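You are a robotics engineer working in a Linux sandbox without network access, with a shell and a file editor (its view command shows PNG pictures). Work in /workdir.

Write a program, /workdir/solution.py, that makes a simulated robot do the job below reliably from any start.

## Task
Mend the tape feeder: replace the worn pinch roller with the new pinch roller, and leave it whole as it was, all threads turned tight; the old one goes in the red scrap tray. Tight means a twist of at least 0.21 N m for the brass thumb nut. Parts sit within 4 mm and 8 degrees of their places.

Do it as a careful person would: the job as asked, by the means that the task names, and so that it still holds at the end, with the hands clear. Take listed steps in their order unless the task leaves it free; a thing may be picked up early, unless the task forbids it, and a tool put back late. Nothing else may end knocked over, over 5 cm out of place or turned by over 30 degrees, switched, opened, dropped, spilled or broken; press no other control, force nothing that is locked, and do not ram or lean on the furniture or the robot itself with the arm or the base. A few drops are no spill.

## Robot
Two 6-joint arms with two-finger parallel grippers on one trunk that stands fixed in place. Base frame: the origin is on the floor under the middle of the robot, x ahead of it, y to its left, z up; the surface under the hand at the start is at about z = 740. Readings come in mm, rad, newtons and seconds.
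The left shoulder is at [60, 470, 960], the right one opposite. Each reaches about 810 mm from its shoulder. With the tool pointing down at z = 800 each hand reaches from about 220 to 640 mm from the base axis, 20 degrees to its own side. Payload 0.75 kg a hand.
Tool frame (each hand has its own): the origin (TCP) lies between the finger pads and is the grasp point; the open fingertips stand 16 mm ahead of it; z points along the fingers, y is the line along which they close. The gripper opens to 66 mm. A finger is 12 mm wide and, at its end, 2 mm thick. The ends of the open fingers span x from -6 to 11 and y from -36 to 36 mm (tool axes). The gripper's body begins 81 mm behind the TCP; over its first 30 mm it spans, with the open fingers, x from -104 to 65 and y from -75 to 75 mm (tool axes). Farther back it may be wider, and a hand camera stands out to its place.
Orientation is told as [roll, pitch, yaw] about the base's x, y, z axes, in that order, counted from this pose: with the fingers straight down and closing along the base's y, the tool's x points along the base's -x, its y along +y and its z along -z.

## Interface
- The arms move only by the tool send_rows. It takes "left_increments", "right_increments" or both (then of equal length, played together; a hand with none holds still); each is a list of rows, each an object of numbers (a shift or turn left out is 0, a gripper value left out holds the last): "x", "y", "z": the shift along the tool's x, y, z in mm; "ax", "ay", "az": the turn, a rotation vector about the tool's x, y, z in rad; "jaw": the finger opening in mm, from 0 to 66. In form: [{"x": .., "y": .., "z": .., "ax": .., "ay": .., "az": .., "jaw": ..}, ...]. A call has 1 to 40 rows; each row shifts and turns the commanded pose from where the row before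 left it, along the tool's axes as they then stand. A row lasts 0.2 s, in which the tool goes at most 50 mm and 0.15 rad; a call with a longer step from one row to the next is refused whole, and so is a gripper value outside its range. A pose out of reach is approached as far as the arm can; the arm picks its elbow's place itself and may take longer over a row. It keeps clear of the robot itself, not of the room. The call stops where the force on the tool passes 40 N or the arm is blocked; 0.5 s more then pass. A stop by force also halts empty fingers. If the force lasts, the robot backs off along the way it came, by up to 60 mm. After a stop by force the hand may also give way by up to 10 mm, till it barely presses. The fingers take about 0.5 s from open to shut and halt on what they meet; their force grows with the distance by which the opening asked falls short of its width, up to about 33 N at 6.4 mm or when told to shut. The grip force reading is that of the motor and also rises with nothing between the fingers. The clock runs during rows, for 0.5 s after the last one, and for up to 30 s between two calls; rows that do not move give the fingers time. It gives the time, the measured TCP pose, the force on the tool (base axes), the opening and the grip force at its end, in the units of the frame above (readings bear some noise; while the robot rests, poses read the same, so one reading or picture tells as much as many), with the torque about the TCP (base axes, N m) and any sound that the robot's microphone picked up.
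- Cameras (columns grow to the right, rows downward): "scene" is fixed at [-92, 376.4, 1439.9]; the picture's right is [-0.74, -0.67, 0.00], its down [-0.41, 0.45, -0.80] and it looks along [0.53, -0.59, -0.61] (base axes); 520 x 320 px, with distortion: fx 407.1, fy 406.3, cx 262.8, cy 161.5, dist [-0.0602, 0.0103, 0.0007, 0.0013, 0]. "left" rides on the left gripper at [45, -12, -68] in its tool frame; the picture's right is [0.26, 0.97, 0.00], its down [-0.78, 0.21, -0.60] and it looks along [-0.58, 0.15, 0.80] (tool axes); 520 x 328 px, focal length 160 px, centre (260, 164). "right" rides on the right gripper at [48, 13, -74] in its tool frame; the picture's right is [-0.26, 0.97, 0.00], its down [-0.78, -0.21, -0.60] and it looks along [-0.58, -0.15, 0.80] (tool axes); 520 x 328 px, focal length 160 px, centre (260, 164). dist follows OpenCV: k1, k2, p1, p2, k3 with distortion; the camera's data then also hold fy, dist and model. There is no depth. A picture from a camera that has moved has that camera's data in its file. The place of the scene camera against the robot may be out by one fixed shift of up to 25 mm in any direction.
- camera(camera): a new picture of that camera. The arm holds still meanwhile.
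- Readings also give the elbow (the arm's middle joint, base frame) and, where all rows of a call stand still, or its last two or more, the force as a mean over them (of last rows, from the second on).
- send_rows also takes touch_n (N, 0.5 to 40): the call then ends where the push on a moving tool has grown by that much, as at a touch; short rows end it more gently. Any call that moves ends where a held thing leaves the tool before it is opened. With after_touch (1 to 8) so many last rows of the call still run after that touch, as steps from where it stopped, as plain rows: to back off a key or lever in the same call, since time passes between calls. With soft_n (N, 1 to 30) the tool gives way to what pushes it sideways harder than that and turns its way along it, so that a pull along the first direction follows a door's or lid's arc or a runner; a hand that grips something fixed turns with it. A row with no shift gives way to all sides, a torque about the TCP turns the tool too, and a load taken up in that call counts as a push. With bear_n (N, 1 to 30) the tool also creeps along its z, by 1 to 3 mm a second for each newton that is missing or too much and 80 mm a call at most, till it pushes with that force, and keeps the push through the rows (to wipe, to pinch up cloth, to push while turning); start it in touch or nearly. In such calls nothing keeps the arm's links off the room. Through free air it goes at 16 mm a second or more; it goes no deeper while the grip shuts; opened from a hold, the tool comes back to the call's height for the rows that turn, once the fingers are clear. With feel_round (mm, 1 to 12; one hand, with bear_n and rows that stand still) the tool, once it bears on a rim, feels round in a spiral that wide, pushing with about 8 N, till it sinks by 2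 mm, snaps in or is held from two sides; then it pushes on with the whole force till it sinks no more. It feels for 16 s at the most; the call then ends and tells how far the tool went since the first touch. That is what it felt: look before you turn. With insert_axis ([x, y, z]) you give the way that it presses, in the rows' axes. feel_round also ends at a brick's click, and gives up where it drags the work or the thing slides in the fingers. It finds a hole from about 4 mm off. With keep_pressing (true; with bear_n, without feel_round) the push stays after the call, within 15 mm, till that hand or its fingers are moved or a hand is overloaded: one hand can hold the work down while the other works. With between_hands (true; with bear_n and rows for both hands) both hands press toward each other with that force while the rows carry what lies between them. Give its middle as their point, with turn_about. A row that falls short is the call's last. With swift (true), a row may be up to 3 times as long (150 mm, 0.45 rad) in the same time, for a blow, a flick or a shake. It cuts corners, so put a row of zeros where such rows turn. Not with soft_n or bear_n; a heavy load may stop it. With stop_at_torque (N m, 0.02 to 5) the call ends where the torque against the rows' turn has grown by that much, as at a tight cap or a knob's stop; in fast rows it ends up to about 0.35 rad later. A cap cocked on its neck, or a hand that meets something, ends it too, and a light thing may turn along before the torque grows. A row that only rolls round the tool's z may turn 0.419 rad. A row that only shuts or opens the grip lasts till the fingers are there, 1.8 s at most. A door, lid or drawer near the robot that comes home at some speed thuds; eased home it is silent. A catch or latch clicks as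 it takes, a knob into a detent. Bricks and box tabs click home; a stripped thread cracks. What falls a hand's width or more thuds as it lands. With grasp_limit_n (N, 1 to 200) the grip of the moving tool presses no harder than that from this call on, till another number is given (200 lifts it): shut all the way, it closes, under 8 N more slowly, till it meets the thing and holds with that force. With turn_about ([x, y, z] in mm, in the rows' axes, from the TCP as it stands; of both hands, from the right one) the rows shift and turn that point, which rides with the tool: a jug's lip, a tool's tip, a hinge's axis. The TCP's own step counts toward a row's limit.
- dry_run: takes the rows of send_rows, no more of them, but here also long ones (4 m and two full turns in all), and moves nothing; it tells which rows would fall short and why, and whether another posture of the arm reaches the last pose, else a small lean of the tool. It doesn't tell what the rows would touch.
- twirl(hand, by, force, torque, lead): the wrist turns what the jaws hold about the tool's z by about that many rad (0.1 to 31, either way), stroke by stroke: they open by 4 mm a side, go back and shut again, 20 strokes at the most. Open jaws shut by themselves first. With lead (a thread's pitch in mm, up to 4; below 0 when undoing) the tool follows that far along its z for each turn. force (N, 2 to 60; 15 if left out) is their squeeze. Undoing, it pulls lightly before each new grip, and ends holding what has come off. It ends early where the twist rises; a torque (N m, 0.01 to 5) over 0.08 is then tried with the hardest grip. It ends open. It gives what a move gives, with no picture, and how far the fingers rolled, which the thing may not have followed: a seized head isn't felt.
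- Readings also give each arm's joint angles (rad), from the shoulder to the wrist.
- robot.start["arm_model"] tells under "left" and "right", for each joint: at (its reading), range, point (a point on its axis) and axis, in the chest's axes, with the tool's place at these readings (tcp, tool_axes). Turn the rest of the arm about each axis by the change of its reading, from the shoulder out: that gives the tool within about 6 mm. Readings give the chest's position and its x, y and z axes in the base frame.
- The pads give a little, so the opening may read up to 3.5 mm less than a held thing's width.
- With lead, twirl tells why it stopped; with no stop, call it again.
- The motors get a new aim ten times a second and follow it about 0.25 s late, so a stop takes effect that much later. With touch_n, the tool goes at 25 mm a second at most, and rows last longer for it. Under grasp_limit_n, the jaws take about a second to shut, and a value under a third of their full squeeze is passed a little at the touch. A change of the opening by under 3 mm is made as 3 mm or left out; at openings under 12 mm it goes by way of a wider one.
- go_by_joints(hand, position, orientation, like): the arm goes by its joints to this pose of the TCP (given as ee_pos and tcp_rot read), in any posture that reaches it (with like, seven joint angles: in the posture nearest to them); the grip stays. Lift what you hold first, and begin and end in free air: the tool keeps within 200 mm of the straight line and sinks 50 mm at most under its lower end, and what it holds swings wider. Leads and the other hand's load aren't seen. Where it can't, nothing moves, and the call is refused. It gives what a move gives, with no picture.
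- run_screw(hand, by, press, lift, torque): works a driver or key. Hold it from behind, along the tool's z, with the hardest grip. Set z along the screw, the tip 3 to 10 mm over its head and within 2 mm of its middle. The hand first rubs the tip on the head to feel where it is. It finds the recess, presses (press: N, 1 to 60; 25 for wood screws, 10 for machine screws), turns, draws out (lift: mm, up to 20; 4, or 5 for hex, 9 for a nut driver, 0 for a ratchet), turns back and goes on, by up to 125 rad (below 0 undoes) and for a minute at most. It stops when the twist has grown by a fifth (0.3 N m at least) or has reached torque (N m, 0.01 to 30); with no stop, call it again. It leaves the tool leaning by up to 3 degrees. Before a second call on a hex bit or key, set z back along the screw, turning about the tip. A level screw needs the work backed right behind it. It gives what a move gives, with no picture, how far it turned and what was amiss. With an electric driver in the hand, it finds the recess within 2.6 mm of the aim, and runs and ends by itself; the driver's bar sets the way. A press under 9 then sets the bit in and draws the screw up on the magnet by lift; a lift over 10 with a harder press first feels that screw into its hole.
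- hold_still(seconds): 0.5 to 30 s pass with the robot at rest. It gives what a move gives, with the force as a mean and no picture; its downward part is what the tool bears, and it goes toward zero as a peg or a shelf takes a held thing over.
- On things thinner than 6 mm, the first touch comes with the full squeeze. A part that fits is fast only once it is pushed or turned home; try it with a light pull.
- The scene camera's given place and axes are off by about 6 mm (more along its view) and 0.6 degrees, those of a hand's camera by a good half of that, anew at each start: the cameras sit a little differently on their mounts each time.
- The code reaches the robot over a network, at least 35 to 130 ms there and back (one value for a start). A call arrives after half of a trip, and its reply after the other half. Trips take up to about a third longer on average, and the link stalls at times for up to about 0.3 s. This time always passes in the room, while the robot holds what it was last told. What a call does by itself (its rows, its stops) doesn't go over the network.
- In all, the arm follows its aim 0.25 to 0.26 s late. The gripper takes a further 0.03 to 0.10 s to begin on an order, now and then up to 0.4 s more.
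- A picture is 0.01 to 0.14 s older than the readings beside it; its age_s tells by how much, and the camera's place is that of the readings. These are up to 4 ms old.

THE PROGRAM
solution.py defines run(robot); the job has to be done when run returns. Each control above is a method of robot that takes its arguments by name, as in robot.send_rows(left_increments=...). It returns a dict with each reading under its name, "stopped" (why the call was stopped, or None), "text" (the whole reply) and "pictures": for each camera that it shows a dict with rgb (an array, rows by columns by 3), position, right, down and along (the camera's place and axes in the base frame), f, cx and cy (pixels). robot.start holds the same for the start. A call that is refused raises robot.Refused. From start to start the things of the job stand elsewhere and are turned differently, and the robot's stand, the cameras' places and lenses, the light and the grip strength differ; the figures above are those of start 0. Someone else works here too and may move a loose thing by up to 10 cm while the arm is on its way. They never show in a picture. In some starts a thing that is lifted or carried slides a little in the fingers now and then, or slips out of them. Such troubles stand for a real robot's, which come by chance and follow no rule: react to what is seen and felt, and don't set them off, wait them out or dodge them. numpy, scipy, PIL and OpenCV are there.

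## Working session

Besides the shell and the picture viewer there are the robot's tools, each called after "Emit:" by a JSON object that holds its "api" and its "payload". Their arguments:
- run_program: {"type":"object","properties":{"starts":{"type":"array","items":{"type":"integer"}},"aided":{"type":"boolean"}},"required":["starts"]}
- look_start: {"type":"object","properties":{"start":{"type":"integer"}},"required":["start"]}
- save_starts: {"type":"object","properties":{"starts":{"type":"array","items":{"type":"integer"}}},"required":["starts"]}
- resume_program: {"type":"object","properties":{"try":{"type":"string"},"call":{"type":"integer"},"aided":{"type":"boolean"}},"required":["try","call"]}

Start 0 reads:
t: 0.0
left_ee_pos: [328.5, 133.2, 1057.0]
left_tcp_rot: [0.009, 0.007, 0.0]
left_wrist_force: [0.3, 0.7, -0.1]
left_ft_torque: [0.02, -0.03, 0.03]
left_opening: 65.9
left_grasp_force: 0.0
left_joint angles: [0.897, 0.257, 0.0, 1.243, 0.0, 1.653, 0.897]
left_elbow: [142.9, 365.9, 1235.1]
right_ee_pos: [297.9, -191.4, 1091.0]
right_tcp_rot: [-0.009, 0.007, 0.001]
right_wrist_force: [-0.5, 0.4, 0.2]
right_ft_torque: [0.0, -0.02, 0.01]
right_opening: 65.9
right_grasp_force: 0.1
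right_joint angles: [0.864, 0.037, 0.0, 1.424, 0.0, 1.693, 0.862]
right_elbow: [106.0, -415.8, 1257.9]
chest position: [0.1, -0.1, 960.0]
chest axes: [[1.0, 0.0, 0.0], [0.0, 1.0, 0.0], [0.0, 0.0, 1.0]]
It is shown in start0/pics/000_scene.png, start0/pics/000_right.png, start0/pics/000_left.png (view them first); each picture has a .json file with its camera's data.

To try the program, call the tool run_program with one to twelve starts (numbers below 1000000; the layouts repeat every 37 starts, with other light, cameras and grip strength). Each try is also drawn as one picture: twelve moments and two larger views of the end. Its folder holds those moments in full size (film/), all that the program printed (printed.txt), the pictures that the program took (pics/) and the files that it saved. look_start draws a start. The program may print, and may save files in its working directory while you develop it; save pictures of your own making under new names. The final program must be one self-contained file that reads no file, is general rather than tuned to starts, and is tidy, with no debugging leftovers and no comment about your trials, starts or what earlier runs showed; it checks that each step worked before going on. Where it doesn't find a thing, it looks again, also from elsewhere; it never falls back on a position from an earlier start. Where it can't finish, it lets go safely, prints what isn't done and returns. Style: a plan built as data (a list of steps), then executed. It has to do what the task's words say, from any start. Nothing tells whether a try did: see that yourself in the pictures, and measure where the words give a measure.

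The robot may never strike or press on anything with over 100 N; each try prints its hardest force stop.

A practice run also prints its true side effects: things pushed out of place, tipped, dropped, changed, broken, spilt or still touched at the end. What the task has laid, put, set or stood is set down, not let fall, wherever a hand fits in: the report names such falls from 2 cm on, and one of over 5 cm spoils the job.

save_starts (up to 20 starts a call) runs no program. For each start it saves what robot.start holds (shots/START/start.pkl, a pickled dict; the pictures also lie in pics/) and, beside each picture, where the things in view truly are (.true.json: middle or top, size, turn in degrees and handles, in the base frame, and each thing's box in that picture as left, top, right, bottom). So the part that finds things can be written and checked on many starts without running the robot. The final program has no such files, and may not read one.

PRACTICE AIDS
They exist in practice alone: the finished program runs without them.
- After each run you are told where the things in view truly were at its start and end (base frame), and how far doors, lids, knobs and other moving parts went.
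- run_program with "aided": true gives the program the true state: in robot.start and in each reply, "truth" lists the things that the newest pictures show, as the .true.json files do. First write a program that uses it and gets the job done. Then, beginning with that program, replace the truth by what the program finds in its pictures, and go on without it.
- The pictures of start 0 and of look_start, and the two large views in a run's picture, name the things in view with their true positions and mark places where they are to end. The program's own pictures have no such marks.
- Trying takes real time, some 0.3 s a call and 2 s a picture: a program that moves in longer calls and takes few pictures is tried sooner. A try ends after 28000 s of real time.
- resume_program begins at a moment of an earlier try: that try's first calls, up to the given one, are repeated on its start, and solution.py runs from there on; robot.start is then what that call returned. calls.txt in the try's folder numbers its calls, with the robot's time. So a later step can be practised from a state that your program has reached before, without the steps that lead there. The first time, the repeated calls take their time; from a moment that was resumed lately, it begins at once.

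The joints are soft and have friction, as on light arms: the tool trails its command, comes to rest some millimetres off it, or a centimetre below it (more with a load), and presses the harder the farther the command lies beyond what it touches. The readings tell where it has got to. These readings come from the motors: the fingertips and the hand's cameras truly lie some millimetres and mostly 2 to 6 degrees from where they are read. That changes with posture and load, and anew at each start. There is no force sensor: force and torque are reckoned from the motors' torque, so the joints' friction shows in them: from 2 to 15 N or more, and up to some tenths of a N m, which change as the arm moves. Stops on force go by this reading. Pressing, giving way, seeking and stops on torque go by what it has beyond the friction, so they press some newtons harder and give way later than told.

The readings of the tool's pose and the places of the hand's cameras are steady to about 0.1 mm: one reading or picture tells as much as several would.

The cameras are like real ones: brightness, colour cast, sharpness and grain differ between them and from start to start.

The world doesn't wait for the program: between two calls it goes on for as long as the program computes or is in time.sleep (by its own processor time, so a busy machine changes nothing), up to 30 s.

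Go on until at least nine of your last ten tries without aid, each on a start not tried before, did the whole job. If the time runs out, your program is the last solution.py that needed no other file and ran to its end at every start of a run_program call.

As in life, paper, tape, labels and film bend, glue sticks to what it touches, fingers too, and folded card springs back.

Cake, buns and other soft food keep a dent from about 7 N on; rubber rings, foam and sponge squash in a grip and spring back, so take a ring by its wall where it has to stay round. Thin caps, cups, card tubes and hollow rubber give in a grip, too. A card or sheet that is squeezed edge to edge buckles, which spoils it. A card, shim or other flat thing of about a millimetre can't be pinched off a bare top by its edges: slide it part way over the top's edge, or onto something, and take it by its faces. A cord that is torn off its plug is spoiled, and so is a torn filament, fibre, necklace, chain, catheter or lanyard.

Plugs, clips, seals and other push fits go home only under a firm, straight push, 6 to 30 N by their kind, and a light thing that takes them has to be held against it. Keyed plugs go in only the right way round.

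```bash
cd /workdir; ls -laR . | head -50; cat start0/pics/*.json; nproc; free -g; python3 -V
```

```text
.:
total 16
drwxr-xr-x  4 agent agent 4096 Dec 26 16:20 .
drwxr-xr-x 22 root  root  4096 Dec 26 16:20 ..
drwxr-xr-x  2 agent agent 4096 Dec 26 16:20 pics
drwxr-xr-x  3 agent agent 4096 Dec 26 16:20 start0

./pics:
total 8
drwxr-xr-x 2 agent agent 4096 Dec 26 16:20 .
drwxr-xr-x 4 agent agent 4096 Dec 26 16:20 ..

./start0:
total 12
drwxr-xr-x 3 agent agent 4096 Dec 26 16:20 .
drwxr-xr-x 4 agent agent 4096 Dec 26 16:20 ..
drwxr-xr-x 2 agent agent 4096 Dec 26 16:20 pics

./start0/pics:
total 804
drwxr-xr-x 2 agent agent   4096 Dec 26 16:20 .
drwxr-xr-x 3 agent agent   4096 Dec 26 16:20 ..
-rw-r--r-- 1 agent agent    195 Jan  1  1970 000_left.json
-rw-r--r-- 1 agent agent 269386 Jan  1  1970 000_left.png
-rw-r--r-- 1 agent agent    198 Jan  1  1970 000_right.json
-rw-r--r-- 1 agent agent 268468 Jan  1  1970 000_right.png
-rw-r--r-- 1 agent agent    273 Jan  1  1970 000_scene.json
-rw-r--r-- 1 agent agent 258682 Jan  1  1970 000_scene.png
{"position": [283.8, 121.2, 1125.7], "right": [-0.2557, 0.9667, 0.0095], "down": [0.7794, 0.2003, 0.5936], "along": [0.572, 0.1592, -0.8046], "f": 160.5, "cx": 260.0, "cy": 164.0, "age_s": 0.049}{"position": [250.1, -178.3, 1165.6], "right": [0.2547, 0.967, -0.0102], "down": [0.7799, -0.1992, 0.5934], "along": [0.5717, -0.1591, -0.8049], "f": 160.5, "cx": 260.0, "cy": 164.0, "age_s": 0.053}{"position": [-92.0, 376.4, 1439.9], "right": [-0.7403, -0.6723, 0.0], "down": [-0.4078, 0.449, -0.795], "along": [0.5345, -0.5885, -0.6066], "f": 407.1, "cx": 262.8, "cy": 161.5, "fy": 406.3, "dist": [-0.0602, 0.0103, 0.0007, 0.0013, 0], "model": "radial", "age_s": 0.087}2
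               total        used        free      shared  buff/cache   available
Mem:               3           0           3           0           0           3
Swap:              0           0           0
Python 3.13.15
```

View /workdir/start0/pics/000_scene.png

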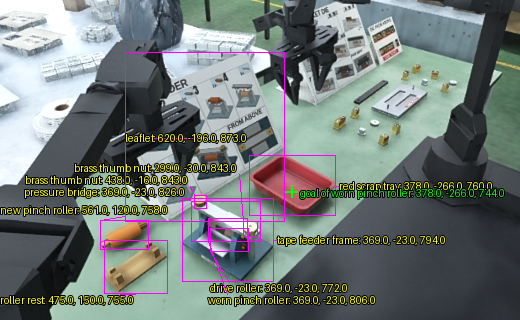

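View /workdir/start0/pics/000_right.png

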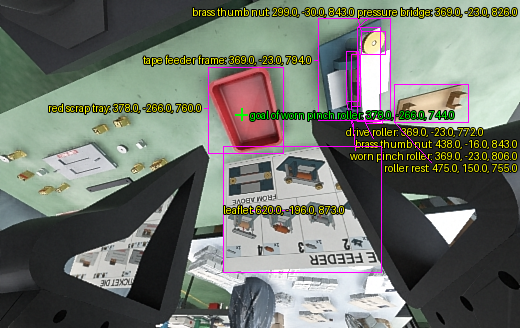

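View /workdir/start0/pics/000_left.png

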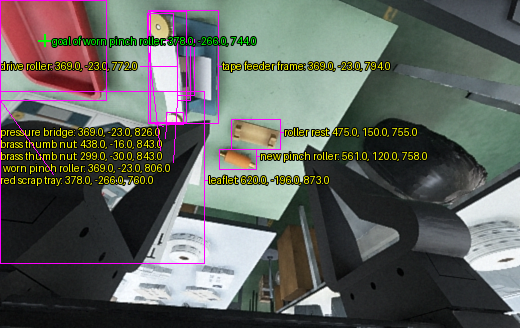

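Emit:
{"api": "save_starts", "payload": {"starts": [0,1,2,3,4,5,6,7,8,9,10,11,12,13,14,15,16,17,18,19]}}

```text
shots/0: start.pkl, pics/000_scene.true.json, pics/000_right.true.json, pics/000_left.true.json
shots/1: start.pkl, pics/000_scene.true.json, pics/000_right.true.json, pics/000_left.true.json
shots/2: start.pkl, pics/000_scene.true.json, pics/000_right.true.json, pics/000_left.true.json
shots/3: start.pkl, pics/000_scene.true.json, pics/000_right.true.json, pics/000_left.true.json
shots/4: start.pkl, pics/000_scene.true.json, pics/000_right.true.json, pics/000_left.true.json
shots/5: start.pkl, pics/000_scene.true.json, pics/000_right.true.json, pics/000_left.true.json
shots/6: start.pkl, pics/000_scene.true.json, pics/000_right.true.json, pics/000_left.true.json
shots/7: start.pkl, pics/000_scene.true.json, pics/000_right.true.json, pics/000_left.true.json
shots/8: start.pkl, pics/000_scene.true.json, pics/000_right.true.json, pics/000_left.true.json
shots/9: start.pkl, pics/000_scene.true.json, pics/000_right.true.json, pics/000_left.true.json
shots/10: start.pkl, pics/000_scene.true.json, pics/000_right.true.json, pics/000_left.true.json
shots/11: start.pkl, pics/000_scene.true.json, pics/000_right.true.json, pics/000_left.true.json
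shots/12: start.pkl, pics/000_scene.true.json, pics/000_right.true.json, pics/000_left.true.json
shots/13: start.pkl, pics/000_scene.true.json, pics/000_right.true.json, pics/000_left.true.json
shots/14: start.pkl, pics/000_scene.true.json, pics/000_right.true.json, pics/000_left.true.json
shots/15: start.pkl, pics/000_scene.true.json, pics/000_right.true.json, pics/000_left.true.json
shots/16: start.pkl, pics/000_scene.true.json, pics/000_right.true.json, pics/000_left.true.json
shots/17: start.pkl, pics/000_scene.true.json, pics/000_right.true.json, pics/000_left.true.json
shots/18: start.pkl, pics/000_scene.true.json, pics/000_right.true.json, pics/000_left.true.json
shots/19: start.pkl, pics/000_scene.true.json, pics/000_right.true.json, pics/000_left.true.json
```

```bash
cd /workdir; ls -R shots/0; cat shots/0/pics/000_scene.true.json; echo; python3 -c "
import pickle
d=pickle.load(open('shots/0/start.pkl','rb'))
for k,v in d.items():
    if k=='pictures':
        for c,p in v.items(): print(c,{a:(b if a!='rgb' else b.shape) for a,b in p.items()})
    else: print(k,repr(v))
"; pip list 2>/dev/null
```

```text
shots/0:
pics
start.pkl

shots/0/pics:
000_left.json
000_left.png
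000_left.true.json
000_right.json
000_right.png
000_right.true.json
000_scene.json
000_scene.png
000_scene.true.json
{"time_s": 0.0, "things": [{"name": "tape feeder frame", "centre": [369.0, -23.0, 794.0], "size": [175.0, 115.0, 108.0], "yaw": -175.0, "tilt": 0, "foot_top_z": [740.0, 848.0], "box": [182, 198, 273, 281]}, {"name": "drive roller", "centre": [369.0, -23.0, 772.0], "size": [110.0, 32.0, 32.0], "yaw": -175.0, "tilt": 0, "foot_top_z": [756.0, 788.0], "box": [210, 228, 248, 251]}, {"name": "new pinch roller", "centre": [561.0, 120.0, 758.0], "size": [110.0, 36.0, 36.0], "yaw": 80.0, "tilt": 0, "foot_top_z": [740.0, 776.0], "box": [100, 220, 148, 249]}, {"name": "pressure bridge", "centre": [369.0, -23.0, 826.0], "size": [170.0, 28.0, 22.0], "yaw": -175.0, "tilt": 0, "foot_top_z": [815.0, 837.0], "box": [191, 201, 260, 241]}, {"name": "brass thumb nut", "centre": [438.0, -16.0, 843.0], "size": [28.0, 28.0, 12.0], "yaw": -175.0, "tilt": 0, "foot_top_z": [837.0, 849.0], "box": [194, 195, 206, 208]}, {"name": "brass thumb nut", "centre": [299.0, -30.0, 843.0], "size": [28.0, 28.0, 12.0], "yaw": -175.0, "tilt": 0, "foot_top_z": [837.0, 849.0], "box": [243, 221, 257, 236]}, {"name": "worn pinch roller", "centre": [369.0, -23.0, 806.0], "size": [110.0, 36.0, 36.0], "yaw": -175.0, "tilt": 0, "foot_top_z": [788.0, 824.0], "box": [208, 218, 247, 241]}, {"name": "red scrap tray", "top": [378.0, -266.0, 744.0], "size": [148.0, 98.0], "yaw": -1.0}, {"name": "roller rest", "centre": [475.0, 150.0, 755.0], "size": [125.0, 55.0, 30.0], "yaw": -90.0, "tilt": 0, "foot_top_z": [740.0, 770.0], "box": [104, 240, 167, 293]}, {"name": "red scrap tray", "centre": [378.0, -266.0, 760.0], "size": [180.0, 130.0, 40.0], "yaw": -1.0, "tilt": 0, "foot_top_z": [740.0, 780.0], "box": [249, 155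, 335, 215]}, {"name": "leaflet", "centre": [620.0, -196.0, 873.0], "size": [420.0, 193.0, 265.0], "yaw": -92.0, "tilt": 0, "foot_top_z": [740.0, 1005.0], "box": [125, 52, 284, 221]}]}
stopped None
text 't: 0.0\nleft_ee_pos: [328.5, 133.2, 1057.0]\nleft_tcp_rot: [0.009, 0.007, 0.0]\nleft_wrist_force: [0.3, 0.7, -0.1]\nleft_ft_torque: [0.02, -0.03, 0.03]\nleft_opening: 65.9\nleft_grasp_force: 0.0\nleft_joint angles: [0.897, 0.257, 0.0, 1.243, 0.0, 1.653, 0.897]\nleft_elbow: [142.9, 365.9, 1235.1]\nright_ee_pos: [297.9, -191.4, 1091.0]\nright_tcp_rot: [-0.009, 0.007, 0.001]\nright_wrist_force: [-0.5, 0.4, 0.2]\nright_ft_torque: [0.0, -0.02, 0.01]\nright_opening: 65.9\nright_grasp_force: 0.1\nright_joint angles: [0.864, 0.037, 0.0, 1.424, 0.0, 1.693, 0.862]\nright_elbow: [106.0, -415.8, 1257.9]\nchest position: [0.1, -0.1, 960.0]\nchest axes: [[1.0, 0.0, 0.0], [0.0, 1.0, 0.0], [0.0, 0.0, 1.0]]'
t 0.0
left_ee_pos [328.5, 133.2, 1057.0]
left_tcp_rot [0.009, 0.007, 0.0]
left_wrist_force [0.3, 0.7, -0.1]
left_ft_torque [0.02, -0.03, 0.03]
left_opening 65.9
left_grasp_force 0.0
left_joint angles [0.897, 0.257, 0.0, 1.243, 0.0, 1.653, 0.897]
left_elbow [142.9, 365.9, 1235.1]
right_ee_pos [297.9, -191.4, 1091.0]
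right_tcp_rot [-0.009, 0.007, 0.001]
right_wrist_force [-0.5, 0.4, 0.2]
right_ft_torque [0.0, -0.02, 0.01]
right_opening 65.9
right_grasp_force 0.1
right_joint angles [0.864, 0.037, 0.0, 1.424, 0.0, 1.693, 0.862]
right_elbow [106.0, -415.8, 1257.9]
chest position [0.1, -0.1, 960.0]
chest axes [[1.0, 0.0, 0.0], [0.0, 1.0, 0.0], [0.0, 0.0, 1.0]]
scene {'position': array([ -92. ,  376.4, 1439.9]), 'right': array([-0.7403, -0.6723,  0.    ]), 'down': array([-0.4078,  0.449 , -0.795 ]), 'along': array([ 0.5345, -0.5885, -0.6066]), 'f': 407.1, 'cx': 262.8, 'cy': 161.5, 'fy': 406.3, 'dist': array([-0.0602,  0.0103,  0.0007,  0.0013,  0.    ]), 'model': 'radial', 'age_s': 0.087, 'rgb': (320, 520, 3)}
right {'position': array([ 250.1, -178.3, 1165.6]), 'right': array([ 0.2547,  0.967 , -0.0102]), 'down': array([ 0.7799, -0.1992,  0.5934]), 'along': array([ 0.5717, -0.1591, -0.8049]), 'f': 160.5, 'cx': 260.0, 'cy': 164.0, 'age_s': 0.053, 'rgb': (328, 520, 3)}
left {'position': array([ 283.8,  121.2, 1125.7]), 'right': array([-0.2557,  0.9667,  0.0095]), 'down': array([0.7794, 0.2003, 0.5936]), 'along': array([ 0.572 ,  0.1592, -0.8046]), 'f': 160.5, 'cx': 260.0, 'cy': 164.0, 'age_s': 0.049, 'rgb': (328, 520, 3)}
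arm_model {'left': {'at': [0.8978, 0.25621, 0.0, 1.24267, 0.00052, 1.6537, 0.8964], 'range': [[-3.05433, 3.05433], [-1.81514, 1.22173], [0.0, 0.0], [0.03491, 3.10669], [-3.05433, 3.05433], [-1.8326, 2.19911], [-3.05433, 3.05433]], 'point': [[60.0, 470.0, -48.0], [60.0, 470.0, 0.0], [60.0, 470.0, 0.0], [143.3, 365.5, 275.1], [267.6, 209.5, 289.5], [329.8, 131.5, 296.7], [329.1, 132.4, 191.9]], 'axis': [[0.0, 0.0, -1.0], [0.7819, 0.6234, 0.0], [0.0, 0.0, 0.0], [0.7819, 0.6234, 0.0], [-0.6218, 0.7799, -0.0718], [0.782, 0.6233, -0.0004], [0.0072, -0.0083, 0.9999]], 'slides': [False, False, False, False, False, False, False], 'tcp': [328.5, 133.2, 96.9], 'tool_axes': [[-1.0, 0.0005, 0.0064], [0.0006, 1.0, 0.0083], [-0.0064, 0.0083, -0.9999]]}, 'right': {'at': [0.86376, 0.03718, 0.0, 1.42332, 0.0, 1.69279, 0.86184], 'range': [[-3.05433, 3.05433], [-1.81514, 1.22173], [0.0, 0.0], [0.03491, 3.10669], [-3.05433, 3.05433], [-1.8326, 2.19911], [-3.05433, 3.05433]], 'point': [[60.0, -470.0, -48.1], [60.0, -470.0, 0.0], [60.0, -470.0, 0.0], [105.9, -416.3, 297.6], [235.0, -265.2, 319.6], [299.6, -189.6, 330.6], [298.8, -190.5, 225.9]], 'axis': [[0.0, 0.0, 1.0], [-0.7603, 0.6496, 0.0], [0.0, 0.0, 0.0], [-0.7603, 0.6496, 0.0], [0.6456, 0.7557, 0.1101], [-0.7603, 0.6496, 0.0001], [-0.0076, -0.0088, -0.9999]], 'slides': [False, False, False, False, False, False, False], 'tcp': [298.1, -191.3, 130.9], 'tool_axes': [[-1.0, -0.001, 0.0068], [-0.0011, 1.0, -0.0088], [-0.0068, -0.0088, -0.9999]]}}
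```

```bash
cd /workdir; mkdir -p v; python3 -c "
import pickle,cv2,numpy as np,json
ims=[]
for s in range(12):
    d=pickle.load(open(f'shots/{s}/start.pkl','rb'))
    ims.append(d['pictures']['scene']['rgb'][:,:,::-1])
cv2.imwrite('v/a.png',np.vstack([np.hstack(ims[i*3:i*3+3]) for i in range(4)]))
d=pickle.load(open(f'shots/0/start.pkl','rb'))
cv2.imwrite('v/b.png',cv2.resize(d['pictures']['scene']['rgb'][40:320,80:360,::-1],None,fx=4,fy=4,interpolation=cv2.INTER_CUBIC))
for s in range(20):
    T={}
    for c in ['scene','left','right']:
        for t in json.load(open(f'shots/{s}/pics/000_{c}.true.json'))['things']:
            if 'centre' in t: T[(t['name'],tuple(t['centre']))]=t
    d=pickle.load(open(f'shots/{s}/start.pkl','rb'))
    print(s,d['left_ee_pos'],d['right_ee_pos'],d['chest position'],d['pictures']['scene']['position'])
    for k,t in sorted(T.items()): print('    ',t['name'],t['centre'],t['size'],t['yaw'])
"; python3 -m pip list 2>/dev/null; ls /usr/local/lib/python3*/site-packages
```

```text
0 [328.5, 133.2, 1057.0] [297.9, -191.4, 1091.0] [0.1, -0.1, 960.0] [ -92.   376.4 1439.9]
     brass thumb nut [299.0, -30.0, 843.0] [28.0, 28.0, 12.0] -175.0
     brass thumb nut [438.0, -16.0, 843.0] [28.0, 28.0, 12.0] -175.0
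     drive roller [369.0, -23.0, 772.0] [110.0, 32.0, 32.0] -175.0
     leaflet [620.0, -196.0, 873.0] [420.0, 193.0, 265.0] -92.0
     new pinch roller [561.0, 120.0, 758.0] [110.0, 36.0, 36.0] 80.0
     pressure bridge [369.0, -23.0, 826.0] [170.0, 28.0, 22.0] -175.0
     red scrap tray [378.0, -266.0, 760.0] [180.0, 130.0, 40.0] -1.0
     roller rest [475.0, 150.0, 755.0] [125.0, 55.0, 30.0] -90.0
     tape feeder frame [369.0, -23.0, 794.0] [175.0, 115.0, 108.0] -175.0
     worn pinch roller [369.0, -23.0, 806.0] [110.0, 36.0, 36.0] -175.0
1 [351.9, 36.8, 1000.7] [432.5, -317.6, 1053.2] [-0.0, -0.1, 960.1] [  59.2 -400.7 2064.6]
     aluminium spacer [380.0, -620.0, 751.0] [12.0, 22.0, 22.0] -85.0
     brass thumb nut [405.0, -52.0, 843.0] [28.0, 28.0, 12.0] -61.0
     brass thumb nut [473.0, -175.0, 843.0] [28.0, 28.0, 12.0] -61.0
     cotton word block [460.0, -615.0, 755.0] [48.0, 22.0, 30.0] -84.0
     drive roller [439.0, -114.0, 772.0] [110.0, 32.0, 32.0] -61.0
     leaflet [698.0, -188.0, 873.0] [420.0, 193.0, 265.0] -84.0
     new pinch roller [596.0, 126.0, 758.0] [110.0, 36.0, 36.0] -44.0
     pressure bridge [439.0, -114.0, 826.0] [170.0, 28.0, 22.0] -61.0
     red scrap tray [465.0, -370.0, 760.0] [180.0, 130.0, 40.0] -90.0
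     roller rest [475.0, 150.0, 755.0] [125.0, 55.0, 30.0] -90.0
     square sign block [305.0, -620.0, 755.0] [22.0, 22.0, 30.0] -104.0
     tape feeder frame [439.0, -114.0, 794.0] [175.0, 115.0, 108.0] -61.0
     worn pinch roller [439.0, -114.0, 806.0] [110.0, 36.0, 36.0] -61.0
2 [310.6, 171.5, 1065.0] [344.4, -81.4, 1001.9] [-0.2, 0.2, 960.1] [ 211.9   82.3 1734.4]
     brass thumb nut [382.0, 107.0, 843.0] [28.0, 28.0, 12.0] -89.0
     brass thumb nut [383.0, -33.0, 843.0] [28.0, 28.0, 12.0] -89.0
     drive roller [382.0, 37.0, 772.0] [110.0, 32.0, 32.0] -89.0
     leaflet [749.0, -52.0, 873.0] [420.0, 193.0, 265.0] -85.0
     new pinch roller [369.0, 289.0, 758.0] [110.0, 36.0, 36.0] -143.0
     pressure bridge [382.0, 37.0, 826.0] [170.0, 28.0, 22.0] -89.0
     red scrap tray [515.0, -220.0, 760.0] [180.0, 130.0, 40.0] -90.0
     roller rest [525.0, 300.0, 755.0] [125.0, 55.0, 30.0] -90.0
     tape feeder frame [382.0, 37.0, 794.0] [175.0, 115.0, 108.0] -89.0
     worn pinch roller [382.0, 37.0, 806.0] [110.0, 36.0, 36.0] -89.0
3 [347.3, 68.9, 1001.8] [311.3, -168.6, 1097.0] [0.1, 0.1, 960.0] [  44.9  -89.2 1691. ]
     brass thumb nut [399.0, -116.0, 843.0] [28.0, 28.0, 12.0] -93.0
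     brass thumb nut [405.0, 24.0, 843.0] [28.0, 28.0, 12.0] -93.0
     drive roller [402.0, -46.0, 772.0] [110.0, 32.0, 32.0] -93.0
     leaflet [692.0, -82.0, 873.0] [420.0, 193.0, 265.0] -93.0
     new pinch roller [330.0, 147.0, 758.0] [110.0, 36.0, 36.0] 177.0
     pressure bridge [402.0, -46.0, 826.0] [170.0, 28.0, 22.0] -93.0
     red scrap tray [465.0, -320.0, 760.0] [180.0, 130.0, 40.0] -90.0
     roller rest [475.0, 200.0, 755.0] [125.0, 55.0, 30.0] -90.0
     tape feeder frame [402.0, -46.0, 794.0] [175.0, 115.0, 108.0] -93.0
     worn pinch roller [402.0, -46.0, 806.0] [110.0, 36.0, 36.0] -93.0
4 [329.9, 128.7, 1048.6] [335.6, -112.5, 1039.7] [-0.0, -0.0, 960.0] [ 113.1  824.7 1591.5]
     brass thumb nut [443.0, 162.0, 843.0] [28.0, 28.0, 12.0] -84.0
     brass thumb nut [457.0, 22.0, 843.0] [28.0, 28.0, 12.0] -84.0
     drive roller [450.0, 92.0, 772.0] [110.0, 32.0, 32.0] -84.0
     new pinch roller [593.0, -70.0, 758.0] [110.0, 36.0, 36.0] 172.0
     pressure bridge [450.0, 92.0, 826.0] [170.0, 28.0, 22.0] -84.0
     red scrap tray [519.0, -216.0, 760.0] [180.0, 130.0, 40.0] -158.0
     roller rest [575.0, 150.0, 755.0] [125.0, 55.0, 30.0] -90.0
     tape feeder frame [450.0, 92.0, 794.0] [175.0, 115.0, 108.0] -84.0
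     worn pinch roller [450.0, 92.0, 806.0] [110.0, 36.0, 36.0] -84.0
5 [340.3, 244.3, 1100.9] [289.1, -18.5, 1045.9] [0.1, -0.0, 960.1] [  58.5  101.6 2107.6]
     brass thumb nut [383.0, 195.0, 843.0] [28.0, 28.0, 12.0] -82.0
     brass thumb nut [402.0, 56.0, 843.0] [28.0, 28.0, 12.0] -82.0
     drive roller [393.0, 125.0, 772.0] [110.0, 32.0, 32.0] -82.0
     new pinch roller [538.0, 368.0, 758.0] [110.0, 36.0, 36.0] 112.0
     pressure bridge [393.0, 125.0, 826.0] [170.0, 28.0, 22.0] -82.0
     red scrap tray [515.0, -220.0, 760.0] [180.0, 130.0, 40.0] -90.0
     roller rest [421.0, 318.0, 755.0] [125.0, 55.0, 30.0] -52.0
     tape feeder frame [393.0, 125.0, 794.0] [175.0, 115.0, 108.0] -82.0
     worn pinch roller [393.0, 125.0, 806.0] [110.0, 36.0, 36.0] -82.0
6 [348.5, 366.2, 1087.8] [290.8, 7.1, 1044.2] [0.0, 0.0, 959.9] [ 164.8  114.  1714.1]
     brass thumb nut [323.0, 251.0, 843.0] [28.0, 28.0, 12.0] -62.0
     brass thumb nut [389.0, 127.0, 843.0] [28.0, 28.0, 12.0] -62.0
     drive roller [356.0, 189.0, 772.0] [110.0, 32.0, 32.0] -62.0
     new pinch roller [509.0, 179.0, 758.0] [110.0, 36.0, 36.0] 110.0
     pressure bridge [356.0, 189.0, 826.0] [170.0, 28.0, 22.0] -62.0
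     red scrap tray [515.0, -120.0, 760.0] [180.0, 130.0, 40.0] -90.0
     roller rest [525.0, 400.0, 755.0] [125.0, 55.0, 30.0] -90.0
     tape feeder frame [356.0, 189.0, 794.0] [175.0, 115.0, 108.0] -62.0
     worn pinch roller [356.0, 189.0, 806.0] [110.0, 36.0, 36.0] -62.0
7 [280.9, 71.7, 1065.7] [296.1, -194.7, 1120.3] [-0.1, -0.1, 960.0] [  53.3  -60.  2087.1]
     brass thumb nut [414.0, -16.0, 843.0] [28.0, 28.0, 12.0] -77.0
     brass thumb nut [444.0, -153.0, 843.0] [28.0, 28.0, 12.0] -77.0
     drive roller [429.0, -84.0, 772.0] [110.0, 32.0, 32.0] -77.0
     new pinch roller [271.0, 128.0, 758.0] [110.0, 36.0, 36.0] -152.0
     pressure bridge [429.0, -84.0, 826.0] [170.0, 28.0, 22.0] -77.0
     red scrap tray [465.0, -370.0, 760.0] [180.0, 130.0, 40.0] -90.0
     roller rest [475.0, 150.0, 755.0] [125.0, 55.0, 30.0] -90.0
     tape feeder frame [429.0, -84.0, 794.0] [175.0, 115.0, 108.0] -77.0
     worn pinch roller [429.0, -84.0, 806.0] [110.0, 36.0, 36.0] -77.0
8 [387.7, 290.2, 1068.2] [346.1, -73.7, 1001.5] [-0.1, -0.1, 960.0] [ 170.1   70.4 1734.8]
     aluminium spacer [380.0, -420.0, 751.0] [12.0, 22.0, 22.0] -85.0
     brass thumb nut [395.0, 102.0, 843.0] [28.0, 28.0, 12.0] -49.0
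     brass thumb nut [487.0, -3.0, 843.0] [28.0, 28.0, 12.0] -49.0
     cotton word block [460.0, -415.0, 755.0] [48.0, 22.0, 30.0] -84.0
     drive roller [441.0, 50.0, 772.0] [110.0, 32.0, 32.0] -49.0
     leaflet [687.0, -4.0, 873.0] [420.0, 193.0, 265.0] -92.0
     new pinch roller [327.0, 341.0, 758.0] [110.0, 36.0, 36.0] -128.0
     pressure bridge [441.0, 50.0, 826.0] [170.0, 28.0, 22.0] -49.0
     red scrap tray [465.0, -170.0, 760.0] [180.0, 130.0, 40.0] -90.0
     roller rest [475.0, 350.0, 755.0] [125.0, 55.0, 30.0] -90.0
     square sign block [305.0, -420.0, 755.0] [22.0, 22.0, 30.0] -104.0
     tape feeder frame [441.0, 50.0, 794.0] [175.0, 115.0, 108.0] -49.0
     worn pinch roller [441.0, 50.0, 806.0] [110.0, 36.0, 36.0] -49.0
9 [270.6, 104.4, 1064.1] [442.7, -271.1, 1003.1] [0.0, -0.1, 960.1] [  43.9  -56.7 1664.3]
     aluminium spacer [380.0, -520.0, 751.0] [12.0, 22.0, 22.0] -85.0
     brass thumb nut [390.0, 32.0, 843.0] [28.0, 28.0, 12.0] -73.0
     brass thumb nut [432.0, -102.0, 843.0] [28.0, 28.0, 12.0] -73.0
     cotton word block [460.0, -515.0, 755.0] [48.0, 22.0, 30.0] -84.0
     drive roller [411.0, -35.0, 772.0] [110.0, 32.0, 32.0] -73.0
     leaflet [670.0, -100.0, 873.0] [420.0, 193.0, 265.0] -88.0
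     new pinch roller [333.0, 152.0, 758.0] [110.0, 36.0, 36.0] -108.0
     pressure bridge [411.0, -35.0, 826.0] [170.0, 28.0, 22.0] -73.0
     red scrap tray [465.0, -270.0, 760.0] [180.0, 130.0, 40.0] -90.0
     roller rest [475.0, 250.0, 755.0] [125.0, 55.0, 30.0] -90.0
     square sign block [305.0, -520.0, 755.0] [22.0, 22.0, 30.0] -104.0
     tape feeder frame [411.0, -35.0, 794.0] [175.0, 115.0, 108.0] -73.0
     thumb nut [380.0, -600.0, 745.0] [28.0, 28.0, 10.0] 0.0
     wash tub block [455.0, -600.0, 755.0] [27.0, 22.0, 30.0] -82.0
     worn pinch roller [411.0, -35.0, 806.0] [110.0, 36.0, 36.0] -73.0
10 [341.2, 96.5, 1001.9] [342.7, -240.5, 1068.8] [-0.2, 0.1, 960.0] [1.7060e+02 4.0000e-01 1.7468e+03]
     brass thumb nut [405.0, -121.0, 843.0] [28.0, 28.0, 12.0] -140.0
     brass thumb nut [513.0, -32.0, 843.0] [28.0, 28.0, 12.0] -140.0
     drive roller [459.0, -77.0, 772.0] [110.0, 32.0, 32.0] -140.0
     leaflet [733.0, -14.0, 873.0] [420.0, 193.0, 265.0] -93.0
     new pinch roller [368.0, 112.0, 758.0] [110.0, 36.0, 36.0] -160.0
     pressure bridge [459.0, -77.0, 826.0] [170.0, 28.0, 22.0] -140.0
     red scrap tray [565.0, -370.0, 760.0] [180.0, 130.0, 40.0] -90.0
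     roller rest [575.0, 150.0, 755.0] [125.0, 55.0, 30.0] -90.0
     tape feeder frame [459.0, -77.0, 794.0] [175.0, 115.0, 108.0] -140.0
     worn pinch roller [459.0, -77.0, 806.0] [110.0, 36.0, 36.0] -140.0
11 [354.3, 5.1, 1000.2] [303.3, -288.3, 1101.3] [-0.1, -0.1, 960.0] [ 185.8  -86.9 1742.1]
     brass thumb nut [351.0, -235.0, 843.0] [28.0, 28.0, 12.0] -92.0
     brass thumb nut [355.0, -95.0, 843.0] [28.0, 28.0, 12.0] -92.0
     drive roller [353.0, -165.0, 772.0] [110.0, 32.0, 32.0] -92.0
     leaflet [702.0, 19.0, 873.0] [420.0, 193.0, 265.0] -82.0
     new pinch roller [336.0, 184.0, 758.0] [110.0, 36.0, 36.0] -26.0
     pressure bridge [353.0, -165.0, 826.0] [170.0, 28.0, 22.0] -92.0
     red scrap tray [465.0, -370.0, 760.0] [180.0, 130.0, 40.0] -90.0
     roller rest [475.0, 150.0, 755.0] [125.0, 55.0, 30.0] -90.0
     tape feeder frame [353.0, -165.0, 794.0] [175.0, 115.0, 108.0] -92.0
     worn pinch roller [353.0, -165.0, 806.0] [110.0, 36.0, 36.0] -92.0
12 [327.4, 135.5, 1029.9] [340.8, -95.7, 1002.0] [0.1, -0.0, 960.1] [ 224.4  717.8 1323.8]
     brass thumb nut [275.0, 48.0, 843.0] [28.0, 28.0, 12.0] -152.0
     brass thumb nut [398.0, 113.0, 843.0] [28.0, 28.0, 12.0] -152.0
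     drive roller [337.0, 81.0, 772.0] [110.0, 32.0, 32.0] -152.0
     leaflet [694.0, 102.0, 873.0] [420.0, 193.0, 265.0] -91.0
     new pinch roller [523.0, -21.0, 758.0] [110.0, 36.0, 36.0] 129.0
     pressure bridge [337.0, 81.0, 826.0] [170.0, 28.0, 22.0] -152.0
     red scrap tray [354.0, -144.0, 760.0] [180.0, 130.0, 40.0] 8.0
     roller rest [475.0, 250.0, 755.0] [125.0, 55.0, 30.0] -90.0
     tape feeder frame [337.0, 81.0, 794.0] [175.0, 115.0, 108.0] -152.0
     worn pinch roller [337.0, 81.0, 806.0] [110.0, 36.0, 36.0] -152.0
13 [332.1, 255.0, 1102.9] [347.1, -69.9, 1001.7] [-0.0, 0.0, 959.7] [ 132.9  160.8 1708.7]
     aluminium spacer [430.0, -370.0, 751.0] [12.0, 22.0, 22.0] -85.0
     brass thumb nut [469.0, 174.0, 843.0] [28.0, 28.0, 12.0] -87.0
     brass thumb nut [475.0, 34.0, 843.0] [28.0, 28.0, 12.0] -87.0
     cotton word block [510.0, -365.0, 755.0] [48.0, 22.0, 30.0] -84.0
     drive roller [472.0, 104.0, 772.0] [110.0, 32.0, 32.0] -87.0
     new pinch roller [300.0, 108.0, 758.0] [110.0, 36.0, 36.0] -55.0
     pressure bridge [472.0, 104.0, 826.0] [170.0, 28.0, 22.0] -87.0
     red scrap tray [515.0, -120.0, 760.0] [180.0, 130.0, 40.0] -90.0
     roller rest [525.0, 400.0, 755.0] [125.0, 55.0, 30.0] -90.0
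     size letter block [355.0, -450.0, 755.0] [18.0, 22.0, 30.0] -10.0
     square sign block [355.0, -370.0, 755.0] [22.0, 22.0, 30.0] -104.0
     tape feeder frame [472.0, 104.0, 794.0] [175.0, 115.0, 108.0] -87.0
     worn pinch roller [472.0, 104.0, 806.0] [110.0, 36.0, 36.0] -87.0
14 [347.0, 69.9, 1001.2] [309.9, -170.4, 1068.1] [0.1, 0.2, 959.9] [ 118.9 -920.7 1711.2]
     brass thumb nut [371.0, -156.0, 843.0] [28.0, 28.0, 12.0] -110.0
     brass thumb nut [420.0, -25.0, 843.0] [28.0, 28.0, 12.0] -110.0
     drive roller [395.0, -91.0, 772.0] [110.0, 32.0, 32.0] -110.0
     leaflet [682.0, -204.0, 873.0] [420.0, 193.0, 265.0] -87.0
     new pinch roller [563.0, 210.0, 758.0] [110.0, 36.0, 36.0] 179.0
     pressure bridge [395.0, -91.0, 826.0] [170.0, 28.0, 22.0] -110.0
     red scrap tray [411.0, -279.0, 760.0] [180.0, 130.0, 40.0] 178.0
     roller rest [565.0, 95.0, 755.0] [125.0, 55.0, 30.0] -93.0
     tape feeder frame [395.0, -91.0, 794.0] [175.0, 115.0, 108.0] -110.0
     worn pinch roller [395.0, -91.0, 806.0] [110.0, 36.0, 36.0] -110.0
15 [334.2, 118.4, 1002.4] [367.8, -199.4, 1003.7] [0.0, -0.1, 959.8] [ 176.  -106.3 1700.9]
     brass thumb nut [354.0, -79.0, 843.0] [28.0, 28.0, 12.0] -96.0
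     brass thumb nut [369.0, 60.0, 843.0] [28.0, 28.0, 12.0] -96.0
     drive roller [362.0, -9.0, 772.0] [110.0, 32.0, 32.0] -96.0
     leaflet [680.0, 1.0, 873.0] [420.0, 193.0, 265.0] -82.0
     new pinch roller [363.0, 124.0, 758.0] [110.0, 36.0, 36.0] -177.0
     pressure bridge [362.0, -9.0, 826.0] [170.0, 28.0, 22.0] -96.0
     red scrap tray [465.0, -320.0, 760.0] [180.0, 130.0, 40.0] -90.0
     roller rest [363.0, 254.0, 755.0] [125.0, 55.0, 30.0] -88.0
     tape feeder frame [362.0, -9.0, 794.0] [175.0, 115.0, 108.0] -96.0
     worn pinch roller [362.0, -9.0, 806.0] [110.0, 36.0, 36.0] -96.0
16 [336.7, 108.5, 1001.7] [331.6, -125.2, 1049.0] [-0.0, -0.1, 959.9] [ -23.4   48.3 2069.6]
     brass thumb nut [339.0, 63.0, 843.0] [28.0, 28.0, 12.0] -86.0
     brass thumb nut [349.0, -77.0, 843.0] [28.0, 28.0, 12.0] -86.0
     drive roller [344.0, -7.0, 772.0] [110.0, 32.0, 32.0] -86.0
     leaflet [711.0, -71.0, 873.0] [420.0, 193.0, 265.0] -94.0
     new pinch roller [549.0, 226.0, 758.0] [110.0, 36.0, 36.0] 81.0
     pressure bridge [344.0, -7.0, 826.0] [170.0, 28.0, 22.0] -86.0
     red scrap tray [465.0, -270.0, 760.0] [180.0, 130.0, 40.0] -90.0
     roller rest [475.0, 250.0, 755.0] [125.0, 55.0, 30.0] -90.0
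     tape feeder frame [344.0, -7.0, 794.0] [175.0, 115.0, 108.0] -86.0
     worn pinch roller [344.0, -7.0, 806.0] [110.0, 36.0, 36.0] -86.0
17 [336.7, 249.3, 1103.1] [344.8, -79.5, 1026.1] [0.1, 0.2, 960.0] [ 162.6  -11.5 1723.6]
     brass thumb nut [318.0, 186.0, 843.0] [28.0, 28.0, 12.0] -76.0
     brass thumb nut [352.0, 51.0, 843.0] [28.0, 28.0, 12.0] -76.0
     drive roller [335.0, 118.0, 772.0] [110.0, 32.0, 32.0] -76.0
     new pinch roller [487.0, 81.0, 758.0] [110.0, 36.0, 36.0] 11.0
     pressure bridge [335.0, 118.0, 826.0] [170.0, 28.0, 22.0] -76.0
     red scrap tray [432.0, -106.0, 760.0] [180.0, 130.0, 40.0] 147.0
     roller rest [525.0, 300.0, 755.0] [125.0, 55.0, 30.0] -90.0
     tape feeder frame [335.0, 118.0, 794.0] [175.0, 115.0, 108.0] -76.0
     worn pinch roller [335.0, 118.0, 806.0] [110.0, 36.0, 36.0] -76.0
18 [338.5, 104.4, 1002.9] [362.3, -208.7, 1024.8] [0.2, 0.1, 960.0] [ -81.9 -282.1 1984.6]
     brass thumb nut [346.0, -76.0, 843.0] [28.0, 28.0, 12.0] -99.0
     brass thumb nut [369.0, 63.0, 843.0] [28.0, 28.0, 12.0] -99.0
     drive roller [358.0, -7.0, 772.0] [110.0, 32.0, 32.0] -99.0
     leaflet [700.0, -87.0, 873.0] [420.0, 193.0, 265.0] -93.0
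     new pinch roller [511.0, -25.0, 758.0] [110.0, 36.0, 36.0] 48.0
     pressure bridge [358.0, -7.0, 826.0] [170.0, 28.0, 22.0] -99.0
     red scrap tray [465.0, -320.0, 760.0] [180.0, 130.0, 40.0] -90.0
     roller rest [475.0, 200.0, 755.0] [125.0, 55.0, 30.0] -90.0
     tape feeder frame [358.0, -7.0, 794.0] [175.0, 115.0, 108.0] -99.0
     worn pinch roller [358.0, -7.0, 806.0] [110.0, 36.0, 36.0] -99.0
19 [298.8, 329.1, 1034.9] [395.8, -469.4, 1036.5] [-0.1, 0.1, 959.9] [ 105.3  -27.  1854.6]
     brass thumb nut [235.0, 301.0, 843.0] [28.0, 28.0, 12.0] -79.0
     brass thumb nut [262.0, 164.0, 843.0] [28.0, 28.0, 12.0] -79.0
     drive roller [249.0, 233.0, 772.0] [110.0, 32.0, 32.0] -79.0
     leaflet [503.0, 491.0, 873.0] [420.0, 193.0, 265.0] -45.0
     new pinch roller [332.0, 377.0, 758.0] [110.0, 36.0, 36.0] -55.0
     pressure bridge [249.0, 233.0, 826.0] [170.0, 28.0, 22.0] -79.0
     red scrap tray [555.0, 103.0, 760.0] [180.0, 130.0, 40.0] -45.0
     roller rest [194.0, 477.0, 755.0] [125.0, 55.0, 30.0] -45.0
     tape feeder frame [249.0, 233.0, 794.0] [175.0, 115.0, 108.0] -79.0
```

View /workdir/v/a.png

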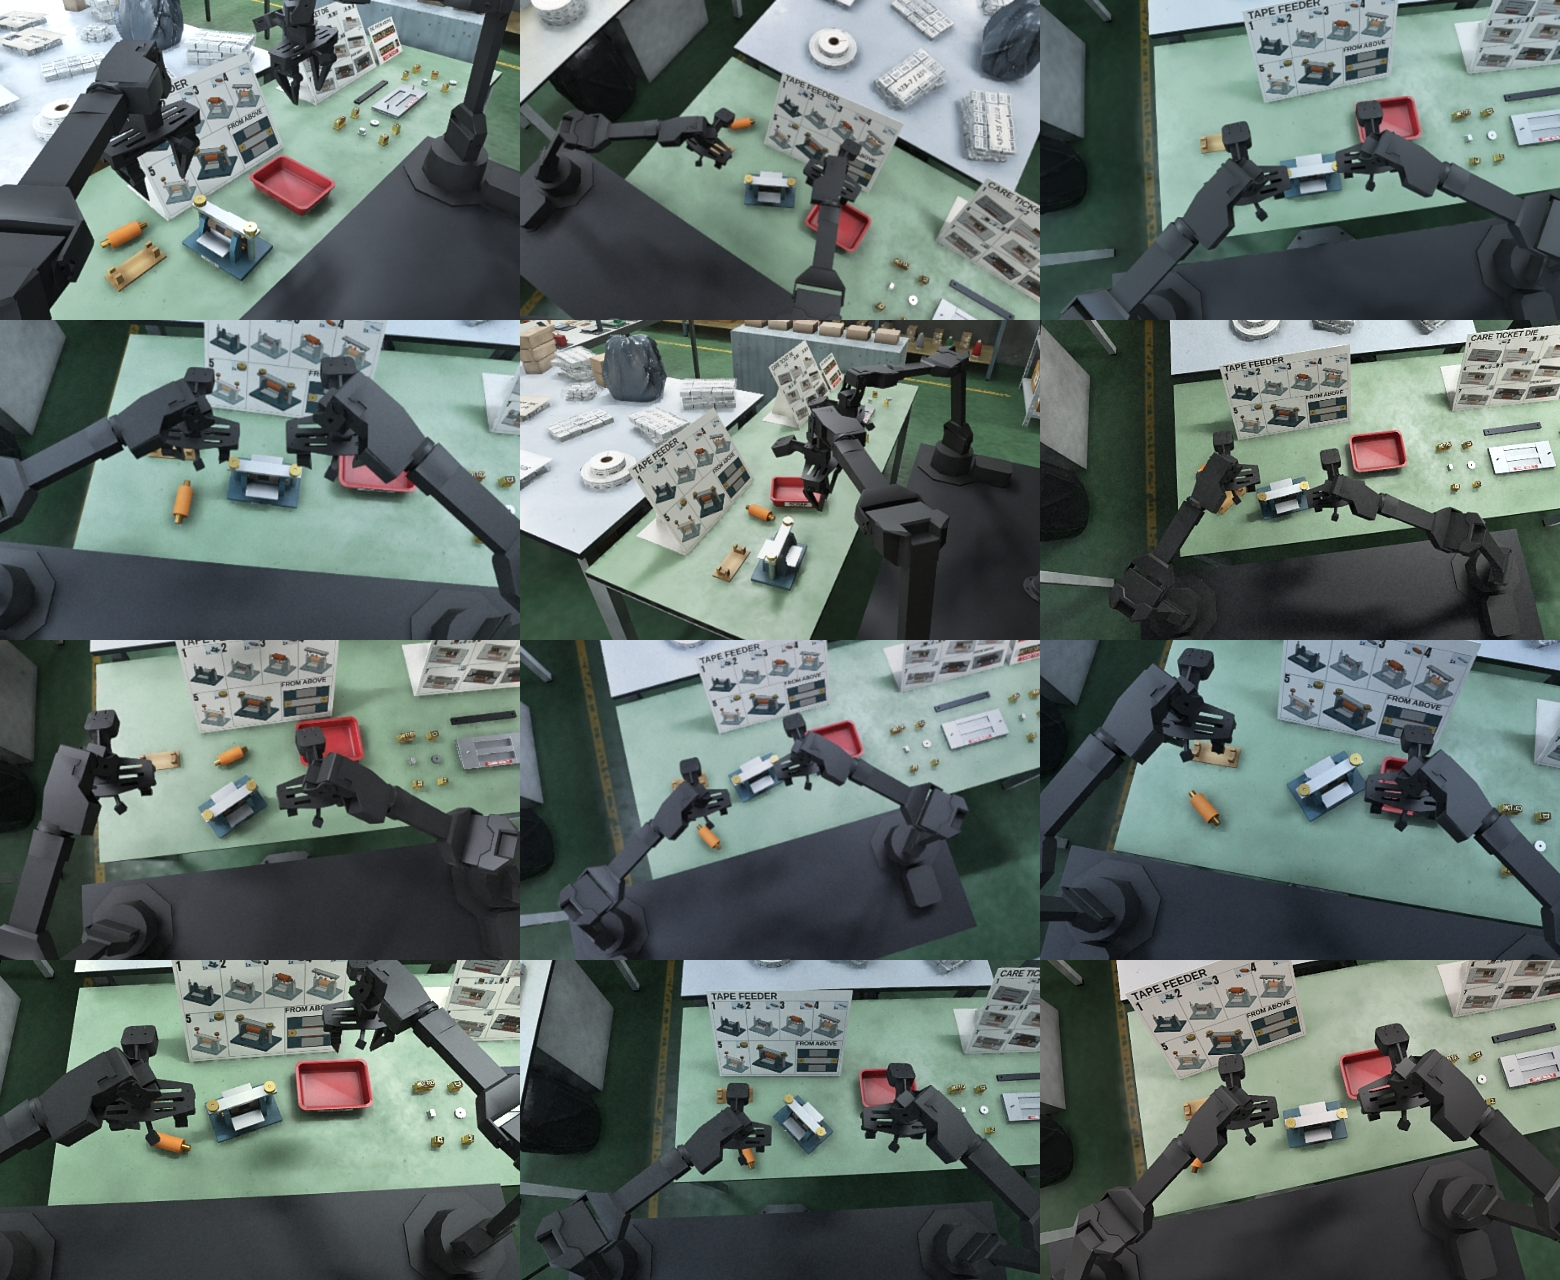

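View /workdir/v/b.png

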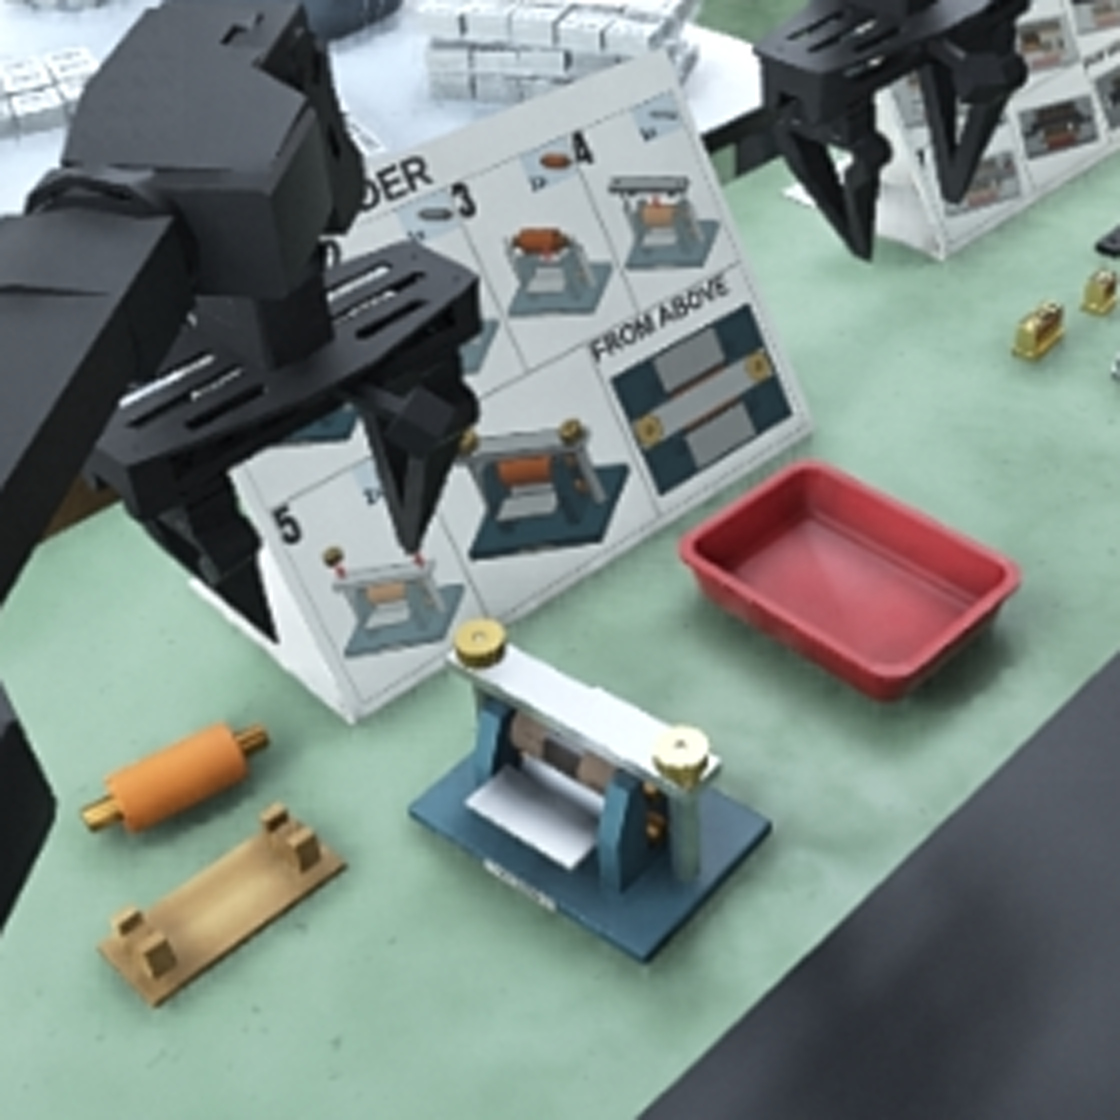

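Emit:
{"api": "save_starts", "payload": {"starts": [20,21,22,23,24,25,26,27,28,29,30,31,32,33,34,35,36,37,38,39]}}

```text
shots/20: start.pkl, pics/000_scene.true.json, pics/000_right.true.json, pics/000_left.true.json
shots/21: start.pkl, pics/000_scene.true.json, pics/000_right.true.json, pics/000_left.true.json
shots/22: start.pkl, pics/000_scene.true.json, pics/000_right.true.json, pics/000_left.true.json
shots/23: start.pkl, pics/000_scene.true.json, pics/000_right.true.json, pics/000_left.true.json
shots/24: start.pkl, pics/000_scene.true.json, pics/000_right.true.json, pics/000_left.true.json
shots/25: start.pkl, pics/000_scene.true.json, pics/000_right.true.json, pics/000_left.true.json
shots/26: start.pkl, pics/000_scene.true.json, pics/000_right.true.json, pics/000_left.true.json
shots/27: start.pkl, pics/000_scene.true.json, pics/000_right.true.json, pics/000_left.true.json
shots/28: start.pkl, pics/000_scene.true.json, pics/000_right.true.json, pics/000_left.true.json
shots/29: start.pkl, pics/000_scene.true.json, pics/000_right.true.json, pics/000_left.true.json
shots/30: start.pkl, pics/000_scene.true.json, pics/000_right.true.json, pics/000_left.true.json
shots/31: start.pkl, pics/000_scene.true.json, pics/000_right.true.json, pics/000_left.true.json
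shots/32: start.pkl, pics/000_scene.true.json, pics/000_right.true.json, pics/000_left.true.json
shots/33: start.pkl, pics/000_scene.true.json, pics/000_right.true.json, pics/000_left.true.json
shots/34: start.pkl, pics/000_scene.true.json, pics/000_right.true.json, pics/000_left.true.json
shots/35: start.pkl, pics/000_scene.true.json, pics/000_right.true.json, pics/000_left.true.json
shots/36: start.pkl, pics/000_scene.true.json, pics/000_right.true.json, pics/000_left.true.json
shots/37: start.pkl, pics/000_scene.true.json, pics/000_right.true.json, pics/000_left.true.json
shots/38: start.pkl, pics/000_scene.true.json, pics/000_right.true.json, pics/000_left.true.json
shots/39: start.pkl, pics/000_scene.true.json, pics/000_right.true.json, pics/000_left.true.json
```

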